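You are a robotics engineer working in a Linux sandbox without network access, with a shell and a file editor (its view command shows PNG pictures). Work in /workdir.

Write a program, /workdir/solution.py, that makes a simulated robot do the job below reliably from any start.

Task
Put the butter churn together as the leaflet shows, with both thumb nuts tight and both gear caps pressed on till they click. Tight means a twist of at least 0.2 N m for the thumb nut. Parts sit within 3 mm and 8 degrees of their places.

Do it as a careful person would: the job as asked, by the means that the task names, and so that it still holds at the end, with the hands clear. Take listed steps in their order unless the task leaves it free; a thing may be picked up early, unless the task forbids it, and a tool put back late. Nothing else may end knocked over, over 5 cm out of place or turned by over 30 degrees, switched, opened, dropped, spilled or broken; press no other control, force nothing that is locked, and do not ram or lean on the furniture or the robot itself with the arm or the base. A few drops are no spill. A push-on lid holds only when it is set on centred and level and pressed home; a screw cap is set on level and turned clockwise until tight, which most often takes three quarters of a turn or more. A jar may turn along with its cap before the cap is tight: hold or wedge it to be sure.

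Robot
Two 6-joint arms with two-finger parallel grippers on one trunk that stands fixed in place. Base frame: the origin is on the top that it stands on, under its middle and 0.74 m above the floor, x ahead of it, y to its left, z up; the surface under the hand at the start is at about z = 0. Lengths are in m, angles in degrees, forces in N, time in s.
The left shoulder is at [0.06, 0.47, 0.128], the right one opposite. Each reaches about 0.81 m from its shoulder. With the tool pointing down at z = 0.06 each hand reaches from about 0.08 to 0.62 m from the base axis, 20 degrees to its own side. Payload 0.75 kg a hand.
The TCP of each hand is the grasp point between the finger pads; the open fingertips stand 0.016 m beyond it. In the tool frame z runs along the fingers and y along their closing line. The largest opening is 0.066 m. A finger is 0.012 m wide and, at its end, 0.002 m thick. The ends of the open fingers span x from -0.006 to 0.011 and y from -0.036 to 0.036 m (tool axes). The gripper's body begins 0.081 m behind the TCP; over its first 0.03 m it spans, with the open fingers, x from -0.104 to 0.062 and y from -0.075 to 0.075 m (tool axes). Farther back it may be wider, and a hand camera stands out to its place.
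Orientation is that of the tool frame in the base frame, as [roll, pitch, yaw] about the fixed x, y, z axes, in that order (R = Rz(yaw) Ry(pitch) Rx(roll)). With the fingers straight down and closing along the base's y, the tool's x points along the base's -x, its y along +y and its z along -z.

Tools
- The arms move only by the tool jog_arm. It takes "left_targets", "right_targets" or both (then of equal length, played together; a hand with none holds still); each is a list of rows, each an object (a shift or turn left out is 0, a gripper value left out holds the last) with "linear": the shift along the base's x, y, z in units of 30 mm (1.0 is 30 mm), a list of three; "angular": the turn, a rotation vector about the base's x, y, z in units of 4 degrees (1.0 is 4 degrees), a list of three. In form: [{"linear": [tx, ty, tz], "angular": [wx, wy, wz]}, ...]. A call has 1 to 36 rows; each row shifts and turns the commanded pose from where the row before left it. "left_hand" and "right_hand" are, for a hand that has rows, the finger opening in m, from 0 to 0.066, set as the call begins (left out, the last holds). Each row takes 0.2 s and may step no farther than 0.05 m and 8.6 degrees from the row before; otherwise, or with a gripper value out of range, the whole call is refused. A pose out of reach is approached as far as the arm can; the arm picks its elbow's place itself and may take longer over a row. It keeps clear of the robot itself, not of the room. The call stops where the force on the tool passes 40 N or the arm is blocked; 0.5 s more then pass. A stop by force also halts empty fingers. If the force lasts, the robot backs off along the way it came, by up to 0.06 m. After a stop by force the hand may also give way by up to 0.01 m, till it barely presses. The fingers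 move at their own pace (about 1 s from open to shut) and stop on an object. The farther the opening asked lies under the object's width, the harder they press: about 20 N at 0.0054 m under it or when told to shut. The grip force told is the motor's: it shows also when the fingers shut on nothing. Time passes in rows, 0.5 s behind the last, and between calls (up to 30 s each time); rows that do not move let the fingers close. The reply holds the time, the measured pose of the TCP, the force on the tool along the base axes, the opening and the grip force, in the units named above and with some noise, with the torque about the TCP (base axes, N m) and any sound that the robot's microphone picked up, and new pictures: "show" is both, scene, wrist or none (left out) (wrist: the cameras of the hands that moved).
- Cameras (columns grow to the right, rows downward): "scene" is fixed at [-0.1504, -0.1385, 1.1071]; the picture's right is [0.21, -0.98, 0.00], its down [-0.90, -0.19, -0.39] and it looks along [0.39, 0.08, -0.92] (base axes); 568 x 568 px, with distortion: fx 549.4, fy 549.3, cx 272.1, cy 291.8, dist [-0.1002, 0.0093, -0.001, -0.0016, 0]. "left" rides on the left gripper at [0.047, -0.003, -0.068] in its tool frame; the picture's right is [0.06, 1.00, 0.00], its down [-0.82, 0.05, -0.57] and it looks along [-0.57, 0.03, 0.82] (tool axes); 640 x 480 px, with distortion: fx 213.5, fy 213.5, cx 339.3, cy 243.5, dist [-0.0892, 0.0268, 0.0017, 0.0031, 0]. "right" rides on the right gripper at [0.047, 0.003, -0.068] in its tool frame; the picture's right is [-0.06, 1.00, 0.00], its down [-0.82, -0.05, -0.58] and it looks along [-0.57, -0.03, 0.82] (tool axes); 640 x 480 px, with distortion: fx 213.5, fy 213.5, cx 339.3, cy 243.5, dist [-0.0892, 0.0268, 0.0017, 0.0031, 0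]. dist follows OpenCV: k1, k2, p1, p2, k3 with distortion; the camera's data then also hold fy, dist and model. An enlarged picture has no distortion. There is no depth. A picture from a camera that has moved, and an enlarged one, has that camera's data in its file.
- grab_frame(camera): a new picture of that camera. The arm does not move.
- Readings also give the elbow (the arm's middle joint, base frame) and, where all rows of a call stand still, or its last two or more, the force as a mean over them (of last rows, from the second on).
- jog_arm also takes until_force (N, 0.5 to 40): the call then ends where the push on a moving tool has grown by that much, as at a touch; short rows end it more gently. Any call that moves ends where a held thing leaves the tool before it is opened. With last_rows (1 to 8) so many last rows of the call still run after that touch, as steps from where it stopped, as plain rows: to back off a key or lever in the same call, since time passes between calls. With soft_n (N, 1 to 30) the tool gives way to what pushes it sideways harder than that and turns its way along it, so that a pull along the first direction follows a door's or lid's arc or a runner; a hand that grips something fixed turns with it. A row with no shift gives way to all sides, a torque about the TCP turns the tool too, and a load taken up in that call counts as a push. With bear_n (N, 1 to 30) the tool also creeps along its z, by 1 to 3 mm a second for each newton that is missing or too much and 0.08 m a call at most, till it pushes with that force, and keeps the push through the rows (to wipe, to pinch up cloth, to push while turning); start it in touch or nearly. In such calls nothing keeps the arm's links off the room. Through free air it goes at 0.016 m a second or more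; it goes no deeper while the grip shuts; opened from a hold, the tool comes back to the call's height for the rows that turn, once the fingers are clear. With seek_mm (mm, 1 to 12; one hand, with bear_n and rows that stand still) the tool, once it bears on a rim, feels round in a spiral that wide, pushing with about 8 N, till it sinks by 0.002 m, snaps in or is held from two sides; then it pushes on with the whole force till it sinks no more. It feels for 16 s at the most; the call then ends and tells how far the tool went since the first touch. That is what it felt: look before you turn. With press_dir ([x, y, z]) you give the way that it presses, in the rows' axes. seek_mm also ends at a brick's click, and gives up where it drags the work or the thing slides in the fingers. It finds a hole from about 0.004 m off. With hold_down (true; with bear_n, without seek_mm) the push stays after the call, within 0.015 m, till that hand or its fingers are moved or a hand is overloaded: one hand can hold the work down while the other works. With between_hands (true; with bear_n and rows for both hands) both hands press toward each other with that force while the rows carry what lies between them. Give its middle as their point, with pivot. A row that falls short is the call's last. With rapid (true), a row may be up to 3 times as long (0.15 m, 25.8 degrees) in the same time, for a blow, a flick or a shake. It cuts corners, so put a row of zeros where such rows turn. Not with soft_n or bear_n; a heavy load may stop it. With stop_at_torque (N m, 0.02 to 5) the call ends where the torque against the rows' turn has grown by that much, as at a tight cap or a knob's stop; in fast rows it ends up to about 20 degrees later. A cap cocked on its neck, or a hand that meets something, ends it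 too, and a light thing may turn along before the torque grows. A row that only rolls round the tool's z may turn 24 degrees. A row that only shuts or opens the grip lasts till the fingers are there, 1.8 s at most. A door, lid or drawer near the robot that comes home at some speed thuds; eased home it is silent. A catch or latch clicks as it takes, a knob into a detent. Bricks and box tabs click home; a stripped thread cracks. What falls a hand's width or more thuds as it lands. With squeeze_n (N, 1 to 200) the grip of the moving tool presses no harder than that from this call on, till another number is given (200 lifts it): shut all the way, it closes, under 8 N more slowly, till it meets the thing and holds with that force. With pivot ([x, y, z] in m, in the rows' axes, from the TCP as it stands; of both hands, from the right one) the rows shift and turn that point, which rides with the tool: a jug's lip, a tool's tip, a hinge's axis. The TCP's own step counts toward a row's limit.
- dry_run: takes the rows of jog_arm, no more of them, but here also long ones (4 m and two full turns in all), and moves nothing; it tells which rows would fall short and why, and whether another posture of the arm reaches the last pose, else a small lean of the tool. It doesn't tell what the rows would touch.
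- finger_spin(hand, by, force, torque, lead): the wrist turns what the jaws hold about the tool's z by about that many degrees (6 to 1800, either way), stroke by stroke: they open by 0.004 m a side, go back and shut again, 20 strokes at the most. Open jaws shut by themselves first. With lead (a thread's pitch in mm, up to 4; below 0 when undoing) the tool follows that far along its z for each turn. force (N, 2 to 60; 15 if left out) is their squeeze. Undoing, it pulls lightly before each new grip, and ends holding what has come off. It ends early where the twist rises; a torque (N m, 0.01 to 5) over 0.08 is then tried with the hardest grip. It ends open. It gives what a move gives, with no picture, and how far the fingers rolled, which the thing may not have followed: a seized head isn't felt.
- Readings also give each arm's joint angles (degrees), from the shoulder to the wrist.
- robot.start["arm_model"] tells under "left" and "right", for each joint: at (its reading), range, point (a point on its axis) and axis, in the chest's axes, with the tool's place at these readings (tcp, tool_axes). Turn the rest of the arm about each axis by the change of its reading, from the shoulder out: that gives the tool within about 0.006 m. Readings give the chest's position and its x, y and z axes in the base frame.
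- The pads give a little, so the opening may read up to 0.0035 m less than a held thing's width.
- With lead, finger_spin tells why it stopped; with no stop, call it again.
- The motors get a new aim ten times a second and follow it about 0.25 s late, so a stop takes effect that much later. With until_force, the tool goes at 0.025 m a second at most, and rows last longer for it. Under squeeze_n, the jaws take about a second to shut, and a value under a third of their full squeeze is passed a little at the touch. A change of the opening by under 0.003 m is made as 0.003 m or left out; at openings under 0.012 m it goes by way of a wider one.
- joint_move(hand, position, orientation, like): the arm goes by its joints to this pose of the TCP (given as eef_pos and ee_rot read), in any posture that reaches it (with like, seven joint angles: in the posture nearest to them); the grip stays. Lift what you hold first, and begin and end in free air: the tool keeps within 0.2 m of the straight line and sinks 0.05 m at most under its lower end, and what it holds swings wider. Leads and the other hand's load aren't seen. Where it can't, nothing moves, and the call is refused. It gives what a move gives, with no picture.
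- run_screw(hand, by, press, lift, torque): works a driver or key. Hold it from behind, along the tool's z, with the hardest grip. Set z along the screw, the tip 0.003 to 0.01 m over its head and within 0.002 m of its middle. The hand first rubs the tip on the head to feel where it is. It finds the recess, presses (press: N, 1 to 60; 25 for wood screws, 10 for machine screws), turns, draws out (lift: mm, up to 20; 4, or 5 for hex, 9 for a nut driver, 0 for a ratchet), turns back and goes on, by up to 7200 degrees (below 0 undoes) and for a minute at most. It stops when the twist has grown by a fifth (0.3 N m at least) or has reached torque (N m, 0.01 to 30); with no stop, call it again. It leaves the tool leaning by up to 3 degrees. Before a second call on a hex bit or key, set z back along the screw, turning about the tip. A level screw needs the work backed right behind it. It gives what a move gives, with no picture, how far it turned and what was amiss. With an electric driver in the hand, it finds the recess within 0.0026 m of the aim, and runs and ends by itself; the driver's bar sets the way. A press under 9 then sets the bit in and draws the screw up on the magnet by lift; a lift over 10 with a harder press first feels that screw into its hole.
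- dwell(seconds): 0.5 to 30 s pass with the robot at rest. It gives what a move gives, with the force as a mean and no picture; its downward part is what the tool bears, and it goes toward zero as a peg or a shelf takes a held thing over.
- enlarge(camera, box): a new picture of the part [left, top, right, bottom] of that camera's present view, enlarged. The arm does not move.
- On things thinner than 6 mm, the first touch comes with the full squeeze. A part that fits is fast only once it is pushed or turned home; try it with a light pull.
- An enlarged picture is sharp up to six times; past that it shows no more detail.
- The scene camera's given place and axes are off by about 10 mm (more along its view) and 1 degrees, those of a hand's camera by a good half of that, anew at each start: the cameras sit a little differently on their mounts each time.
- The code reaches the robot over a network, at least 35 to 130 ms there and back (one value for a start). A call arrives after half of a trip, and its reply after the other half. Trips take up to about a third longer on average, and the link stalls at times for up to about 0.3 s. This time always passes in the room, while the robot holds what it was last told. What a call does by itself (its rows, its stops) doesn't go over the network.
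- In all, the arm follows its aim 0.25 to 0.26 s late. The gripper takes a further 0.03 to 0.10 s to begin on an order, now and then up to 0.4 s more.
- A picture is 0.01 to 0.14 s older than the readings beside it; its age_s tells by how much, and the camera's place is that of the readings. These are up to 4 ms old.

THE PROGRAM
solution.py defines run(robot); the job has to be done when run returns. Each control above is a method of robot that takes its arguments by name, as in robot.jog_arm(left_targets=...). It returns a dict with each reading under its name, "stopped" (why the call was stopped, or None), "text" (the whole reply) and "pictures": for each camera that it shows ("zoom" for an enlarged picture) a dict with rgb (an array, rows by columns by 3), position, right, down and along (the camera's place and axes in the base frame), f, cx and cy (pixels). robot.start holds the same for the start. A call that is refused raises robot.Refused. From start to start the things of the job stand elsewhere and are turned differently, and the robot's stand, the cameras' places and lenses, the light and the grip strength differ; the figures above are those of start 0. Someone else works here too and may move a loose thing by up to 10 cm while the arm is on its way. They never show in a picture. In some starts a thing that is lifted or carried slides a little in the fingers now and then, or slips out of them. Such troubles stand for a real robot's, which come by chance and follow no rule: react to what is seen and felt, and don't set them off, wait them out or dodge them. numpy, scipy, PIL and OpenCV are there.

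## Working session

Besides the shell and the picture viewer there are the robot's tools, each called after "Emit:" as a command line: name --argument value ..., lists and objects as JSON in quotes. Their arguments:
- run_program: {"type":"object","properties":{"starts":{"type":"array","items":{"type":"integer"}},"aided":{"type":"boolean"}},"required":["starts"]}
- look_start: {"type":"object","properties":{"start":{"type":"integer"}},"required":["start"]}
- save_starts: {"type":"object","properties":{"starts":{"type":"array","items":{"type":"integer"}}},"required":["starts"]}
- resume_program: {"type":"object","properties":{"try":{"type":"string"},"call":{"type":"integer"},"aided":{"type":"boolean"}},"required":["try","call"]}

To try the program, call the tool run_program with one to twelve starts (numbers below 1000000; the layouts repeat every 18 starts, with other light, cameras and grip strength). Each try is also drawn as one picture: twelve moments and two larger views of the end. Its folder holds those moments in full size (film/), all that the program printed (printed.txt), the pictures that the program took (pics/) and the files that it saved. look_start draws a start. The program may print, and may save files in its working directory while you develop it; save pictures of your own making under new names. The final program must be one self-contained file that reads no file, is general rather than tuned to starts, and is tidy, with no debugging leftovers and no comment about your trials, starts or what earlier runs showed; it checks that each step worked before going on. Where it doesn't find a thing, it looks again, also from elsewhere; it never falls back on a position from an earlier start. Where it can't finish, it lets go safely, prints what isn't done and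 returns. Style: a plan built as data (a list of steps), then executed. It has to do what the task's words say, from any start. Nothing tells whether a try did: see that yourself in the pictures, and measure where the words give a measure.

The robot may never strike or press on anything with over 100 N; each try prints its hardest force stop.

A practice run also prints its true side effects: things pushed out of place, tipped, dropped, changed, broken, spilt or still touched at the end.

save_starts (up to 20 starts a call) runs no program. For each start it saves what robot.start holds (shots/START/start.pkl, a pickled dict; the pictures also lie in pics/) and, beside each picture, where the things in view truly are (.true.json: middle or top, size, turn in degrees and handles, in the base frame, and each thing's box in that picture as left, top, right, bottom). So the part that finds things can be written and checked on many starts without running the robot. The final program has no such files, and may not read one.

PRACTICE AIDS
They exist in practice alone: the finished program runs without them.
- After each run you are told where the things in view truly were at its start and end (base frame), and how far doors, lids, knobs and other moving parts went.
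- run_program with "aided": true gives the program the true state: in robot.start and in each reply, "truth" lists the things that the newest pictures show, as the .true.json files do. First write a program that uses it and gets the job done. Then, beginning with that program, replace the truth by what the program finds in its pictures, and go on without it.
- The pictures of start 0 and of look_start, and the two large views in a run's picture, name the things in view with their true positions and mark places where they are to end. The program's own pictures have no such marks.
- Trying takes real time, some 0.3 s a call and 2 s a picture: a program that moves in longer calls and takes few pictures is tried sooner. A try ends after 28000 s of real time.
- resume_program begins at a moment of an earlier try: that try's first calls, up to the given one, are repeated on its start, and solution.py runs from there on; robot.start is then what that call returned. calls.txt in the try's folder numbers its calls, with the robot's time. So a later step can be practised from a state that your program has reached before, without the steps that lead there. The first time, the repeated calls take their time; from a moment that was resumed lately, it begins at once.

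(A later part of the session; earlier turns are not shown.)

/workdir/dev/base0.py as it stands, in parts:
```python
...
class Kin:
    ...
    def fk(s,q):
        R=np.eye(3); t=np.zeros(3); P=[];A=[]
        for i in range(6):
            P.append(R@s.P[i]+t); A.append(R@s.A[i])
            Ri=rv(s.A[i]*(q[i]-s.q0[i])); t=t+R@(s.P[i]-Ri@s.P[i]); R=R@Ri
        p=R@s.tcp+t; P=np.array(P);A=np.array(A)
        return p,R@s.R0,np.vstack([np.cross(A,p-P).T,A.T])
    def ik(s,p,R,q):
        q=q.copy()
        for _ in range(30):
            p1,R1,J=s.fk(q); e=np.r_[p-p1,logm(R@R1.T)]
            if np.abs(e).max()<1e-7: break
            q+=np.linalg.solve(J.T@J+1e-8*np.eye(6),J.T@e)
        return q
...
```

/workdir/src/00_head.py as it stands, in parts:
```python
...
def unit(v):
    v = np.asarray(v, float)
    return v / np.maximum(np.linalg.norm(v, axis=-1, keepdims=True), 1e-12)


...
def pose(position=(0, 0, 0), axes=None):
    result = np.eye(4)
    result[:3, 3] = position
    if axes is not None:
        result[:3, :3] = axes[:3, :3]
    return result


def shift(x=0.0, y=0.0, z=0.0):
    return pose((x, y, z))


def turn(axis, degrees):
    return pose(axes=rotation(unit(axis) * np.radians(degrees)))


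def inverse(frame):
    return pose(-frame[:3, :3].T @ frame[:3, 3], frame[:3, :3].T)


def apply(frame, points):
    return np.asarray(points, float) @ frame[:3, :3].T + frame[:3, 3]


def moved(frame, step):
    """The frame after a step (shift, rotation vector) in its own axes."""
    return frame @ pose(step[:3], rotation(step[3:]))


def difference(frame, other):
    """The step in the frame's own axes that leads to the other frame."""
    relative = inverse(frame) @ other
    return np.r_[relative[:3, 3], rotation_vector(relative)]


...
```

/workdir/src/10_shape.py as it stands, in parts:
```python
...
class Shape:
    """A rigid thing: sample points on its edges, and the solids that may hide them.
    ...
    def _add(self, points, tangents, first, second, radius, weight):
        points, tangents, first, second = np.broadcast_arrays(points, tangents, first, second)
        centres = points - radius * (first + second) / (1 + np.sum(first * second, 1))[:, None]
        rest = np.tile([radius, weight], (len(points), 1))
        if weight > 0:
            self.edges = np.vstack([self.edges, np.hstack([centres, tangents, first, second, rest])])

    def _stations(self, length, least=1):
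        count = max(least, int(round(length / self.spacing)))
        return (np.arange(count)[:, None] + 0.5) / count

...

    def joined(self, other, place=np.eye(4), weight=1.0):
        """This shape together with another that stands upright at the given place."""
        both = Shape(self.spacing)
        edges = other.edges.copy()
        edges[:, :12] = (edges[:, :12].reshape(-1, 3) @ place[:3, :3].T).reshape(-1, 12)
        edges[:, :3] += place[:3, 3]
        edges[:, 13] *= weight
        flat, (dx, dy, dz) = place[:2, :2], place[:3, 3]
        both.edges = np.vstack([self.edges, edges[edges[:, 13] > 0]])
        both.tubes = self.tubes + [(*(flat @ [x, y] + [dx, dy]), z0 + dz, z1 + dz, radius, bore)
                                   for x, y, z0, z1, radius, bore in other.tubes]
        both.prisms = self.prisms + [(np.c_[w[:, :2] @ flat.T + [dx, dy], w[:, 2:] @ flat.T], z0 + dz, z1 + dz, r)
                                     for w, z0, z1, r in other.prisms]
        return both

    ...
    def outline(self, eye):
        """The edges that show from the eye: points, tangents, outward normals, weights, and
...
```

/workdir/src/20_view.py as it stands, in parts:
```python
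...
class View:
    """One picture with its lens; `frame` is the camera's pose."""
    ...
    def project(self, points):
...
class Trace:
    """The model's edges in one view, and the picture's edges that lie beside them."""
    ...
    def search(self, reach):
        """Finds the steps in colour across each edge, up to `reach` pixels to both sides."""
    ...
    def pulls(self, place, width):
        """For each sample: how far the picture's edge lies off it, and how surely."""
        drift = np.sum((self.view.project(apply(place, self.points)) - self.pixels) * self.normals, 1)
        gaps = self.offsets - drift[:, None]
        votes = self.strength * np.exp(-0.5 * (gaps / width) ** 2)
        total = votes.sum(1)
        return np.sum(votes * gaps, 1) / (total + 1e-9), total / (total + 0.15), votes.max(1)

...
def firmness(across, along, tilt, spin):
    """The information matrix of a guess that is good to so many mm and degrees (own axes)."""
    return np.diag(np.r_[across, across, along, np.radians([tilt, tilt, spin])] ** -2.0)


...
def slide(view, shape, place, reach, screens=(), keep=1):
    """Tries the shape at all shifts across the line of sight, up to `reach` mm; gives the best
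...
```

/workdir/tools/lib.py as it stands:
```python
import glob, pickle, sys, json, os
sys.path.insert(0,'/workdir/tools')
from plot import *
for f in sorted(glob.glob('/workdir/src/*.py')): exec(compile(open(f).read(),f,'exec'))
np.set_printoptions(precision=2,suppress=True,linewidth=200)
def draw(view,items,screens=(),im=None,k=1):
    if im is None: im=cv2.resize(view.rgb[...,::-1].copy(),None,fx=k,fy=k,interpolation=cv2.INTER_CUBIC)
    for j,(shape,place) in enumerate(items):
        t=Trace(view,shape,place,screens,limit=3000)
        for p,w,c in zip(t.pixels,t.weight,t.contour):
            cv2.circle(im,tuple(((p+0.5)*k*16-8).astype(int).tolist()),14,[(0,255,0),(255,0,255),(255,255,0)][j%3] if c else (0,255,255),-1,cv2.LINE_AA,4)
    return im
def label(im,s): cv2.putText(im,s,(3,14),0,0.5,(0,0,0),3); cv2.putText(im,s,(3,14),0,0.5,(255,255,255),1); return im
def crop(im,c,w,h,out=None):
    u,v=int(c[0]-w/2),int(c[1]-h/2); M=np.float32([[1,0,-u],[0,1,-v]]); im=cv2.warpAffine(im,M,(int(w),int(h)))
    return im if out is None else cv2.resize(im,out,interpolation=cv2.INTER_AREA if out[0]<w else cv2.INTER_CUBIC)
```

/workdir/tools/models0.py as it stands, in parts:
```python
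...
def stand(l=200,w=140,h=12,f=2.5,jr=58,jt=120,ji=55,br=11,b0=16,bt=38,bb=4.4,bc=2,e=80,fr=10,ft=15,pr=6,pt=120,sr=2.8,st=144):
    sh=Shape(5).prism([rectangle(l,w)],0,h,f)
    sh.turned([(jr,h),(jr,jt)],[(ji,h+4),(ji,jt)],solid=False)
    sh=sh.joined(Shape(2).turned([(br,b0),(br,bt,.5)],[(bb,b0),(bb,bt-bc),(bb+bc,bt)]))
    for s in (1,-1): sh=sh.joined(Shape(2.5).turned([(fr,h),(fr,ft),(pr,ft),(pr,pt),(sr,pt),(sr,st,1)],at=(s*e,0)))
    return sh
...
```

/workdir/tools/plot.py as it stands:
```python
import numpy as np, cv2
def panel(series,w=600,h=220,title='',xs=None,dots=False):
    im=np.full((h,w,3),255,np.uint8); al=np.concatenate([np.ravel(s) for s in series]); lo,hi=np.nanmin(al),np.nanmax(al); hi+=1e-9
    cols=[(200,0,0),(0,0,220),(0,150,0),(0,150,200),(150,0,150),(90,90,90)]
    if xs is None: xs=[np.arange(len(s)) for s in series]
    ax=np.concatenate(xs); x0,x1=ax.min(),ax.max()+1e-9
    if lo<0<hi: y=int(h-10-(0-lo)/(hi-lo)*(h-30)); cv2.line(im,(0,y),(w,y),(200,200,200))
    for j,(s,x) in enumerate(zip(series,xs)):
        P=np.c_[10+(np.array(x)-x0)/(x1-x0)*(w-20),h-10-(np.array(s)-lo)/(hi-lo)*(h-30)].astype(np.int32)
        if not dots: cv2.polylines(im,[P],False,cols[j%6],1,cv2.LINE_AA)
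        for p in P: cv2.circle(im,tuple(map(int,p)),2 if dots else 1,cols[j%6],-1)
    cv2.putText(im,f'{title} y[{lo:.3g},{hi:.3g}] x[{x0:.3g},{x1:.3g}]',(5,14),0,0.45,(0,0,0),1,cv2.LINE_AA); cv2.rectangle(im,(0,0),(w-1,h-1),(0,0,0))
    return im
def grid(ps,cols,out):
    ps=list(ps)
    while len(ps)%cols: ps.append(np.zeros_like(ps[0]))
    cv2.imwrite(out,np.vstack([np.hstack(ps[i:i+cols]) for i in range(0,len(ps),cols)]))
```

View /tmp/p.png

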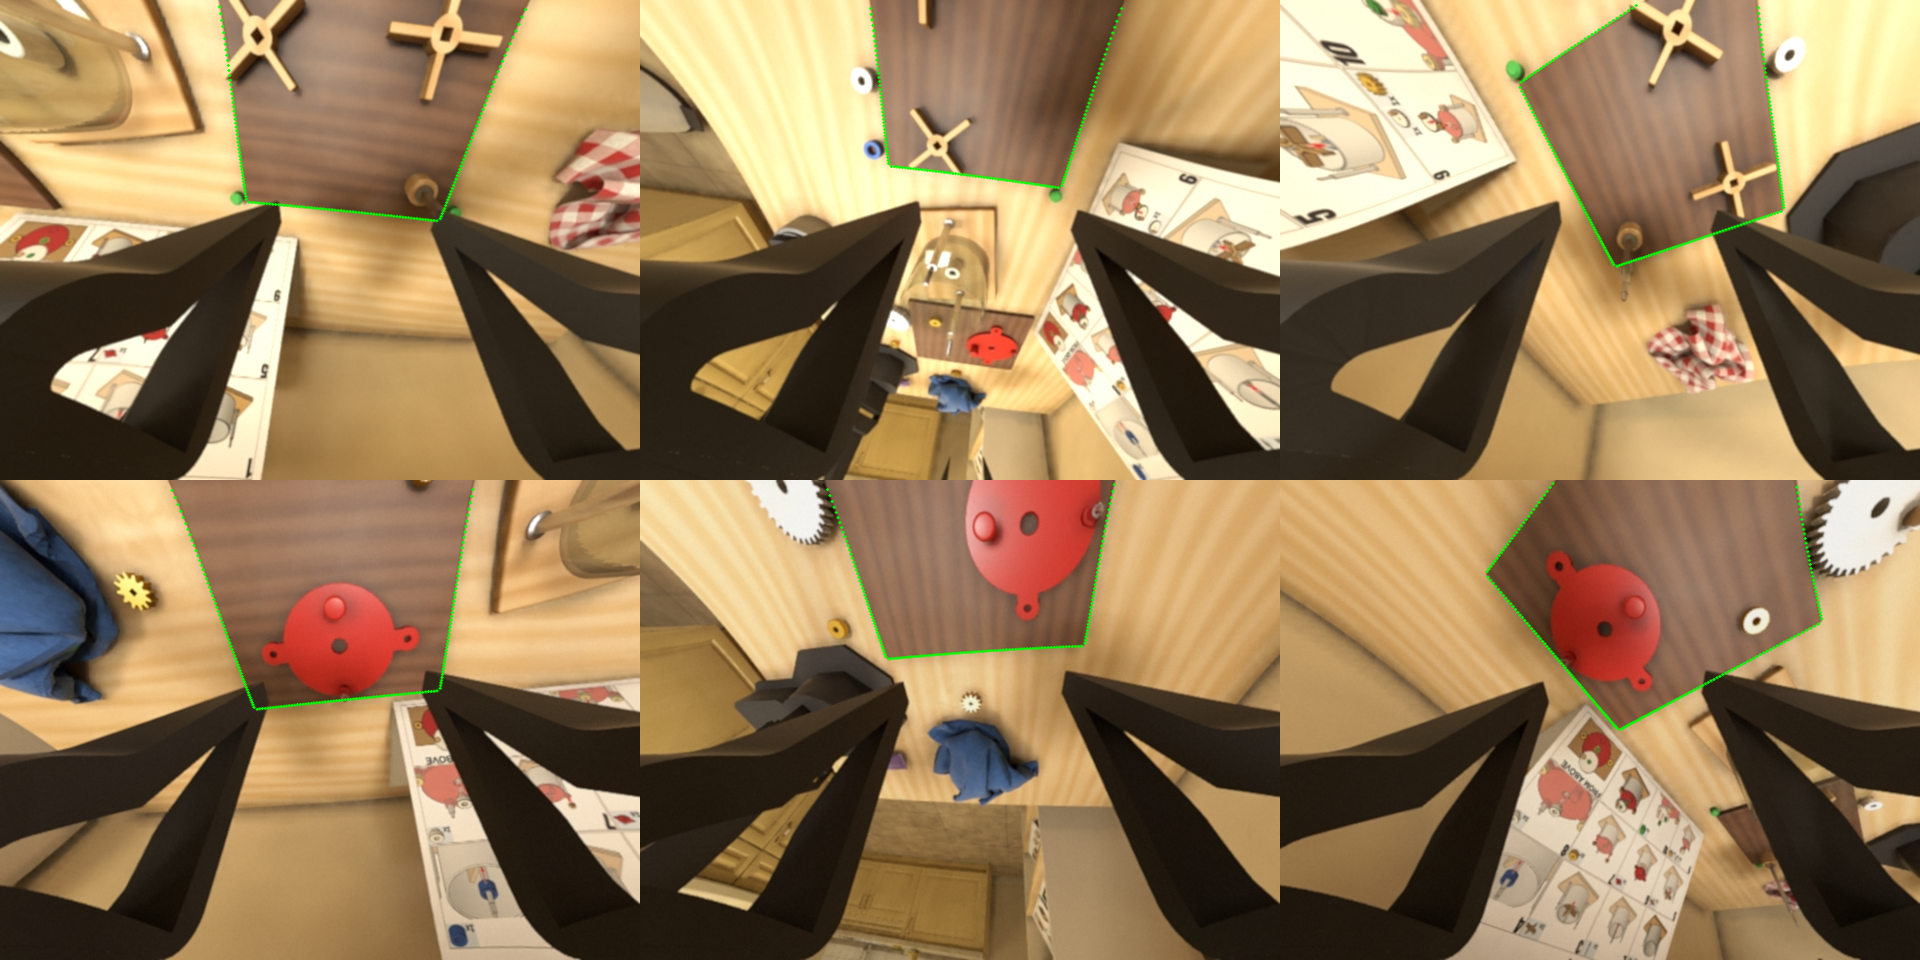

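```bash
cd /workdir; cat > /tmp/kin2.py <<'E'
exec(open('/workdir/tools/lib.py').read())
import importlib.util; sys.path.insert(0,'dev'); import base0
from scipy.optimize import least_squares
res=pickle.load(open('/tmp/kinres.pkl','rb')); ps=[]
for key,r in res.items():
    K=base0.Kin(r['start'],key[1]); rows=r['rows']; prev=None; sg=np.zeros(6)
    for w in rows:
        w['qq']=K.ik(w['tool'][:3,3]/1e3,w['tool'][:3,:3],np.radians(w['q'][base0.IX])); w['mount']=inverse(w['tool'])@w['read']
        if prev is not None:
            d=w['qq']-prev; sg=np.where(np.abs(d)>np.radians(0.5),np.sign(d),sg)
        w['sg']=sg; prev=w['qq']; p,R,J=K.fk(w['qq'])
        com=p-R[:,2]*0.11; Jz=J[2]+np.cross(J[3:].T,com-p)[:,2]; w['g']=-Jz
        w['L']=np.linalg.cholesky(w['info']+1e-6*np.eye(6)).T
    def predict(x,w):
        q=w['qq']+np.radians(x[:6]+x[15:21]*w['sg']+x[21:27]*w['g']); p,R,_=K.fk(q)
        cam=moved(pose(p*1e3,R),x[6:12]*[1,1,1,.01745,.01745,.01745])@w['mount']
        return cam
    def resid(x,sd):
        B=r['B']@shift(x[12],x[13],0)@turn(Z,x[14]+1e-9)
        return np.r_[np.concatenate([w['L']@difference(w['place'],w['read']@inverse(predict(x,w))@B) for w in rows]),x/sd*3]
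    for name,bl,sag in (('offs',1e-4,1e-4),('sag',1e-4,10),('sag+bl',1,10)):
        sd=np.r_[[3]*6,[5]*3,[1]*3,.5,.5,.4,[bl]*6,[sag]*6]
        s=least_squares(resid,np.zeros(27),args=(sd,),loss='soft_l1',f_scale=3); x=s.x
        print(key,name,'rms %.2f'%np.sqrt(np.mean(s.fun[:-27]**2)),'off',x[:6],'mount',x[6:12],*(('bl',x[15:21]) if bl>.1 else ()),*(('sag',x[22:26]) if sag>1 else ()))
    e=s.fun[:-27].reshape(-1,6); ps.append(panel([np.linalg.norm(e,axis=1)],title=str(key),h=120))
    w=rows[0]; print('    true-read tool', difference(w['tool'],predict(x,w)@inverse(w['mount']))*[1,1,1,57.3,57.3,57.3], 'px-sd',np.sqrt(np.diag(np.linalg.inv(w['info']+1e-6*np.eye(6))))*[1,1,1,57.3,57.3,57.3])
grid(ps,2,'/tmp/p.png')
E
time python3 /tmp/kin2.py
```

```text
(0, 'left') offs rms 0.81 off [-0.2   0.21 -0.44  1.19 -0.55  1.51] mount [-1.59 -6.72  3.96  0.14 -0.17 -0.15]
(0, 'left') sag rms 0.86 off [-0.15 -0.44 -0.31  1.23 -0.62  1.5 ] mount [-1.97 -6.96  4.28  0.07 -0.12 -0.15] sag [ 1.09  0.45  1.95 -0.65]
(0, 'left') sag+bl rms 0.86 off [-0.12 -0.67 -0.14  1.24 -0.64  1.52] mount [-2.03 -6.97  4.25  0.07 -0.12 -0.15] bl [ 0.02  0.    0.   -0.01  0.01 -0.  ] sag [1.47 0.29 0.88 0.23]
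    true-read tool [ -2.08 -11.25   2.62   1.59  -0.13  -1.93] px-sd [0.53 0.39 0.31 0.32 0.53 0.17]
(0, 'right') offs rms 1.39 off [ 0.41  0.1  -0.22 -0.23 -0.43  2.55] mount [-4.05 -2.08  2.67 -0.43 -0.26  0.22]
(0, 'right') sag rms 1.37 off [ 0.41 -0.56  0.51 -0.22 -0.67  2.57] mount [-4.55 -1.78  2.25 -0.35 -0.17  0.22] sag [ 1.29 -1.3  -0.04 -0.32]
(0, 'right') sag+bl rms 1.36 off [ 0.4  -0.58  0.46 -0.22 -0.63  2.57] mount [-4.52 -1.77  2.47 -0.35 -0.18  0.22] bl [ 0.01  0.    0.   -0.   -0.    0.01] sag [ 1.3  -1.24 -0.34  0.03]
    true-read tool [-4.84  0.43  2.15 -0.56 -0.84  2.37] px-sd [0.54 0.47 0.31 0.32 0.53 0.16]
(8, 'left') offs rms 0.64 off [ 0.71  0.01  0.21 -2.12 -0.15 -1.12] mount [ 1.57  1.2   5.61  0.29 -0.07  0.12]
(8, 'left') sag rms 0.62 off [ 0.69  0.71 -0.21 -2.11  0.01 -1.12] mount [ 2.1   1.34  5.34  0.34 -0.18  0.12] sag [-1.15  0.46 -1.07 -0.44]
(8, 'left') sag+bl rms 0.60 off [ 0.7   0.75 -0.19 -2.13 -0.   -1.1 ] mount [ 2.1   1.33  5.29  0.33 -0.17  0.12] bl [-0.01  0.   -0.   -0.    0.    0.  ] sag [-1.22  0.37 -0.99 -0.21]
    true-read tool [-0.31  3.34  6.64 -1.5  -1.25  2.1 ] px-sd [0.51 0.38 0.28 0.3  0.48 0.16]
(8, 'right') offs rms 6.04 off [-2.8  -0.4   0.1   6.95  0.55  0.64] mount [ 0.88 -0.74 -3.26 -0.47  0.24  0.07]
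(8, 'right') sag rms 6.04 off [-2.82 -0.9  -0.13  6.96  0.51  0.66] mount [ 0.41 -0.59 -2.59 -0.43  0.33  0.07] sag [0.83 1.15 1.15 0.4 ]
(8, 'right') sag+bl rms 6.02 off [-2.81 -0.65 -0.19  6.92  0.72  0.74] mount [ 0.67 -0.82 -1.87 -0.47  0.28  0.08] bl [ 0.01  0.01 -0.   -0.02 -0.03 -0.  ] sag [0.36 0.51 0.33 0.38]
    true-read tool [ 5.04  3.52 -6.98 -6.78  3.16  4.  ] px-sd [0.51 0.54 0.32 0.29 0.55 0.14]
(12, 'left') offs rms 0.61 off [-0.96 -0.04 -0.05  2.58 -0.59  0.23] mount [ 1.67  7.16 -0.71 -0.16 -0.53 -0.02]
(12, 'left') sag rms 0.56 off [-0.95 -0.95  0.38  2.59 -0.69  0.23] mount [ 0.93  6.82 -0.02 -0.26 -0.39 -0.02] sag [ 1.61 -0.49  2.44  1.92]
(12, 'left') sag+bl rms 0.55 off [-0.96 -1.01  0.49  2.59 -0.74  0.24] mount [ 0.86  6.8  -0.18 -0.26 -0.38 -0.02] bl [ 0.    0.    0.   -0.    0.01  0.01] sag [ 1.7  -0.67  2.1   2.56]
    true-read tool [ 2.39  3.35 -1.16  2.36  0.4  -1.52] px-sd [0.51 0.4  0.3  0.3  0.53 0.15]
(12, 'right') offs rms 0.74 off [ 1.43  0.24 -0.52 -2.2  -0.98 -3.17] mount [-1.91  0.39  1.8  -0.19 -1.23 -0.25]
(12, 'right') sag rms 0.75 off [ 1.54 -0.88  0.32 -2.19 -1.22 -3.14] mount [-2.66  0.63  1.91 -0.11 -1.08 -0.25] sag [ 1.98 -1.16  2.11  0.61]
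(12, 'right') sag+bl rms 0.73 off [ 1.55 -0.93  0.4  -2.18 -1.19 -3.16] mount [-2.59  0.63  1.91 -0.11 -1.12 -0.25] bl [ 0.02  0.01  0.01 -0.    0.    0.02] sag [ 2.05 -1.36  1.85  1.45]
    true-read tool [-4.49  4.79  0.37  0.76 -3.54 -5.17] px-sd [0.53 0.48 0.32 0.32 0.5  0.16]
real	1m23.854s
user	1m57.248s
sys	0m0.056s
```

```bash
cd /workdir
cat > /tmp/p.py <<'E'
exec(open('/workdir/tools/lib.py').read())
K=pickle.load(open('runs/008_start0/kin.pkl','rb')); F=[d for d in K['out'] if d['tag']=='finger' and d['hand']=='right']
def g(d): 
    im=(255*(d['pic']['rgb'][...,::-1]/255.)**0.6).astype(np.uint8).copy()
    return label(im,f"{d['opening']} f={d['pic']['f']} {d['pic']['cx']} {d['pic']['cy']}")
grid([g(F[i]) for i in (0,2,4,6,5,7)],3,'/tmp/p.png')
E
python3 /tmp/p.py
```

```text
(no output)
```

View /tmp/p.png

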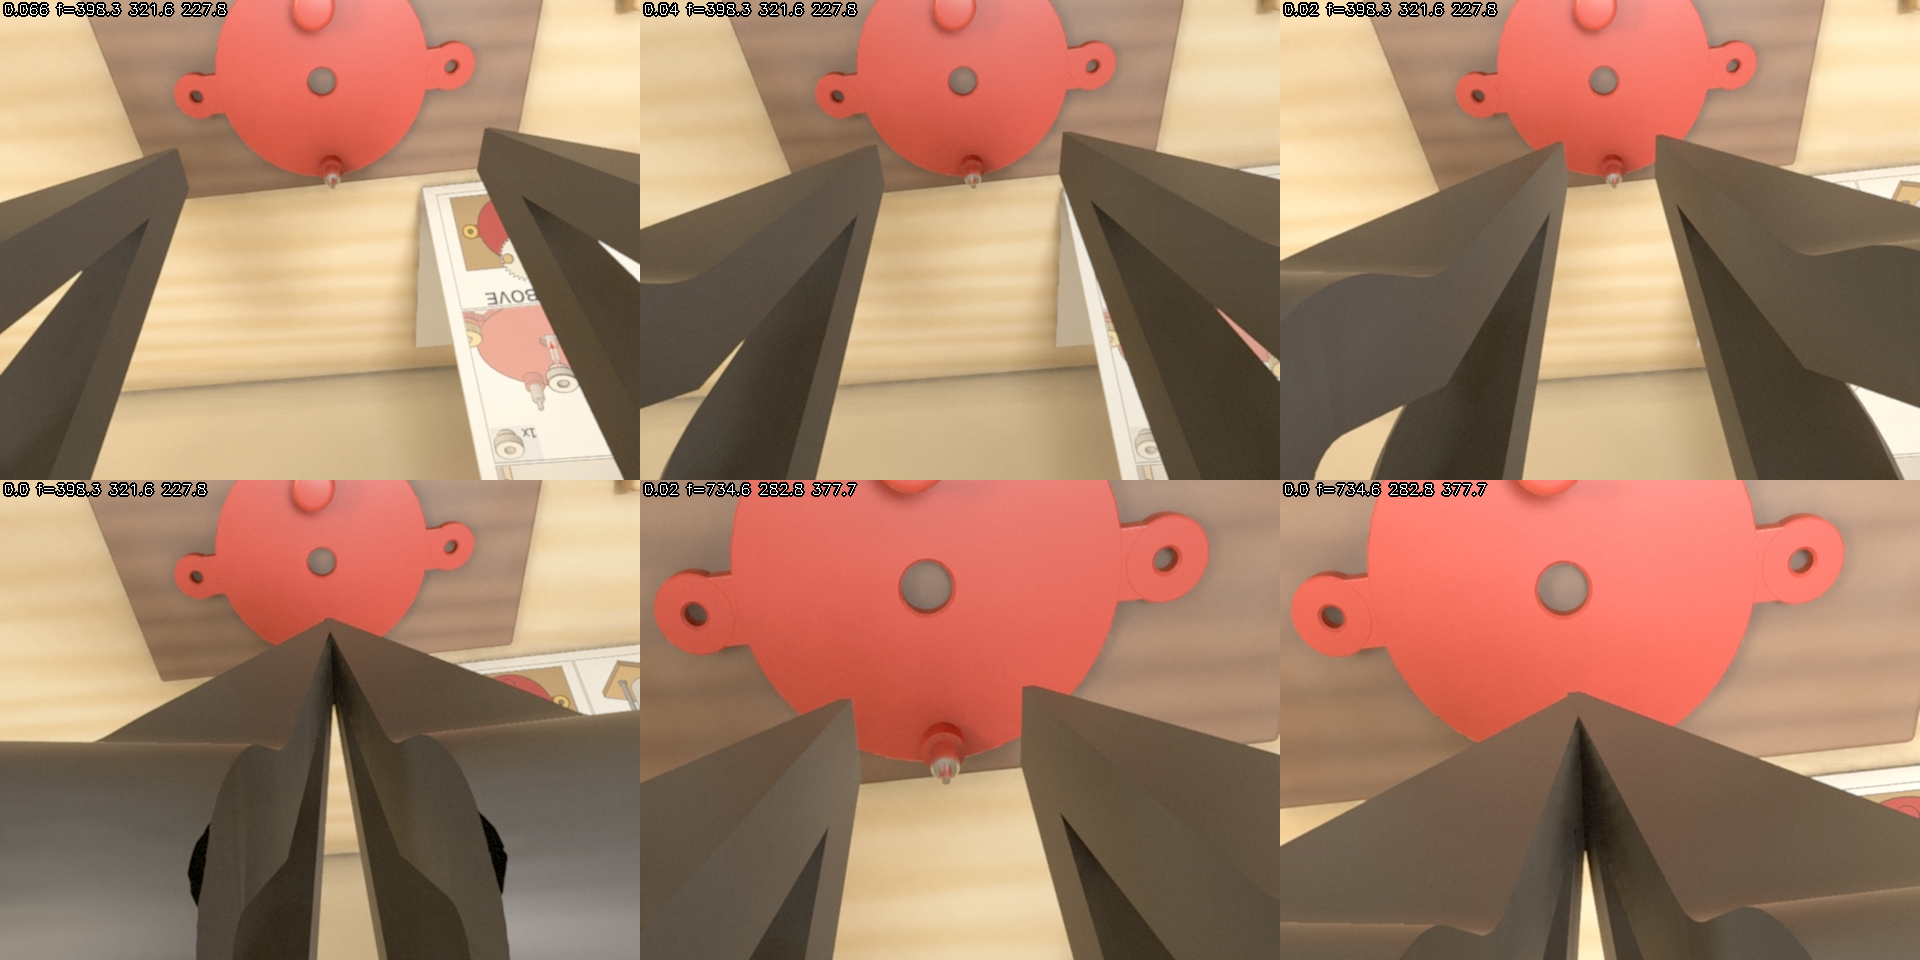

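```bash
cd /workdir; python3 - <<'E'
s=open('src/10_shape.py').read()
s=s.replace('''    def joined(self''','''    def wire(self, corners):
        """A line of edges that always shows as an outline."""
        for start, end in zip(np.array(corners[:-1], float), np.array(corners[1:], float)):
            along = 0.05 + 0.9 * self._stations(np.linalg.norm(end - start))
            self._add(start + along * (end - start), unit(end - start), 0 * Z, 0 * Z, 1e-6, 1.0)
        return self

    def joined(self''')
open('src/10_shape.py','w').write(s)
E
cat > /tmp/p.py <<'E'
exec(open('/workdir/tools/lib.py').read())
from scipy.optimize import least_squares
# corner/line measurement by direct least squares on dark-mask outlines
data=[]
for s in (0,8,12):
    K=pickle.load(open(f'runs/008_start{s}/kin.pkl','rb'))
    for hand in ('left','right'):
        F=[d for d in K['out'] if d['tag']=='finger' and d['hand']==hand][:6]
        data.append([(View(d['pic'],inverse(pose(d['p']*1e3,d['R']))@View(d['pic']).frame),d['opening']*1e3) for d in F])
        print(s,hand,data[-1][0][0].frame[:3,3])
def corners(P,o,sg):
    xa,ya,xb,yb,yc,xd,xe,ye=P
    c=np.array([[xa,ya,-14],[xb,yb,16],[xb,yc,16],[xd,yc,16],[xe,ye,-14.]]); c[:,1]=sg*(c[:,1]+o/2); return c
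def shape(P,o): return Shape(0.7).wire(corners(P,o,1)).wire(corners(P,o,-1))
P=np.array([13,16,5,2,0,-5,-10,2.]); M=np.zeros((6,6)); sc=np.array([1,1,1,.01745,.01745,.01745])
for i,vs in enumerate(data):
    v,o=vs[2]; best=max((fit([v],shape(P,o),p,firmness(5,5,.6,.6),(20,14,7)) for s,p in slide(v,shape(P,o),np.eye(4),12,keep=3)),key=lambda f:f.score)
    M[i]=difference(np.eye(4),best.place)/sc
for reach in (40,30,20,14,10,7,5,4,3):
    obs=[]
    for i,vs in enumerate(data):
        pl=moved(np.eye(4),M[i]*sc)
        for v,o in vs:
            for sg in (1,-1):
                c=corners(P,o,sg)
                for k in range(4):
                    t=Trace(v,Shape(0.7).wire(c[k:k+2]),pl)
                    if len(t.points)<2: continue
                    t.search(reach); 
                    st=np.arange(t.offsets.shape[1]); g,tr,b=t.pulls(pl,reach*.5); ok=b>0.3
                    if ok.sum(): obs.append((i,v,o,sg,k,(t.pixels+g[:,None]*t.normals)[ok]))
    def res(x):
        out=[]
        for i,v,o,sg,k,px in obs:
            a,b=v.project(apply(moved(np.eye(4),x[8+6*i:14+6*i]*sc),corners(x[:8],o,sg)[k:k+2])); n=unit(b-a)[::-1]*[1,-1]; out.append((px-a)@n)
        return np.r_[np.concatenate(out),(x[8:].reshape(6,6)/[4,4,5,.5,.5,.5]).ravel()*3]
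    r=least_squares(res,np.r_[P,M.ravel()],loss='soft_l1',f_scale=reach/6,max_nfev=6); P=r.x[:8]; M=r.x[8:].reshape(6,6)
print(P,np.median(np.abs(r.fun))); print(M)
grid([draw(v,[(shape(P,o),moved(np.eye(4),M[i]*sc))]) for i in (1,2) for v,o in data[i][0:6:2][:1]+data[i][4:6]],3,'/tmp/p.png')
E
time python3 /tmp/p.py
```

```text
0 left [ 46.76  -3.2  -69.19]
0 right [ 47.3    2.79 -67.67]
8 left [ 47.28  -3.52 -69.39]
8 right [ 47.53   2.67 -67.81]
12 left [ 47.56  -2.18 -69.56]
12 right [ 47.12   3.16 -67.4 ]
[ 15.19  14.67   9.15   1.49  -0.08  -0.85 -11.43   2.89] 0.2741439079902015
[[ 0.83  7.18 -4.71  0.05 -0.02 -0.18]
 [ 4.58  2.03 -3.02 -0.06 -0.15 -0.66]
 [-2.02 -1.65 -6.42  0.07  0.05  0.74]
 [-1.7   0.26  3.09  0.27 -0.35 -0.44]
 [-1.04 -5.95 -0.08  0.44  0.23  0.36]
 [ 2.84  0.31 -1.53 -0.17  0.91 -0.08]]
real	0m24.975s
user	0m28.984s
sys	0m0.476s
```

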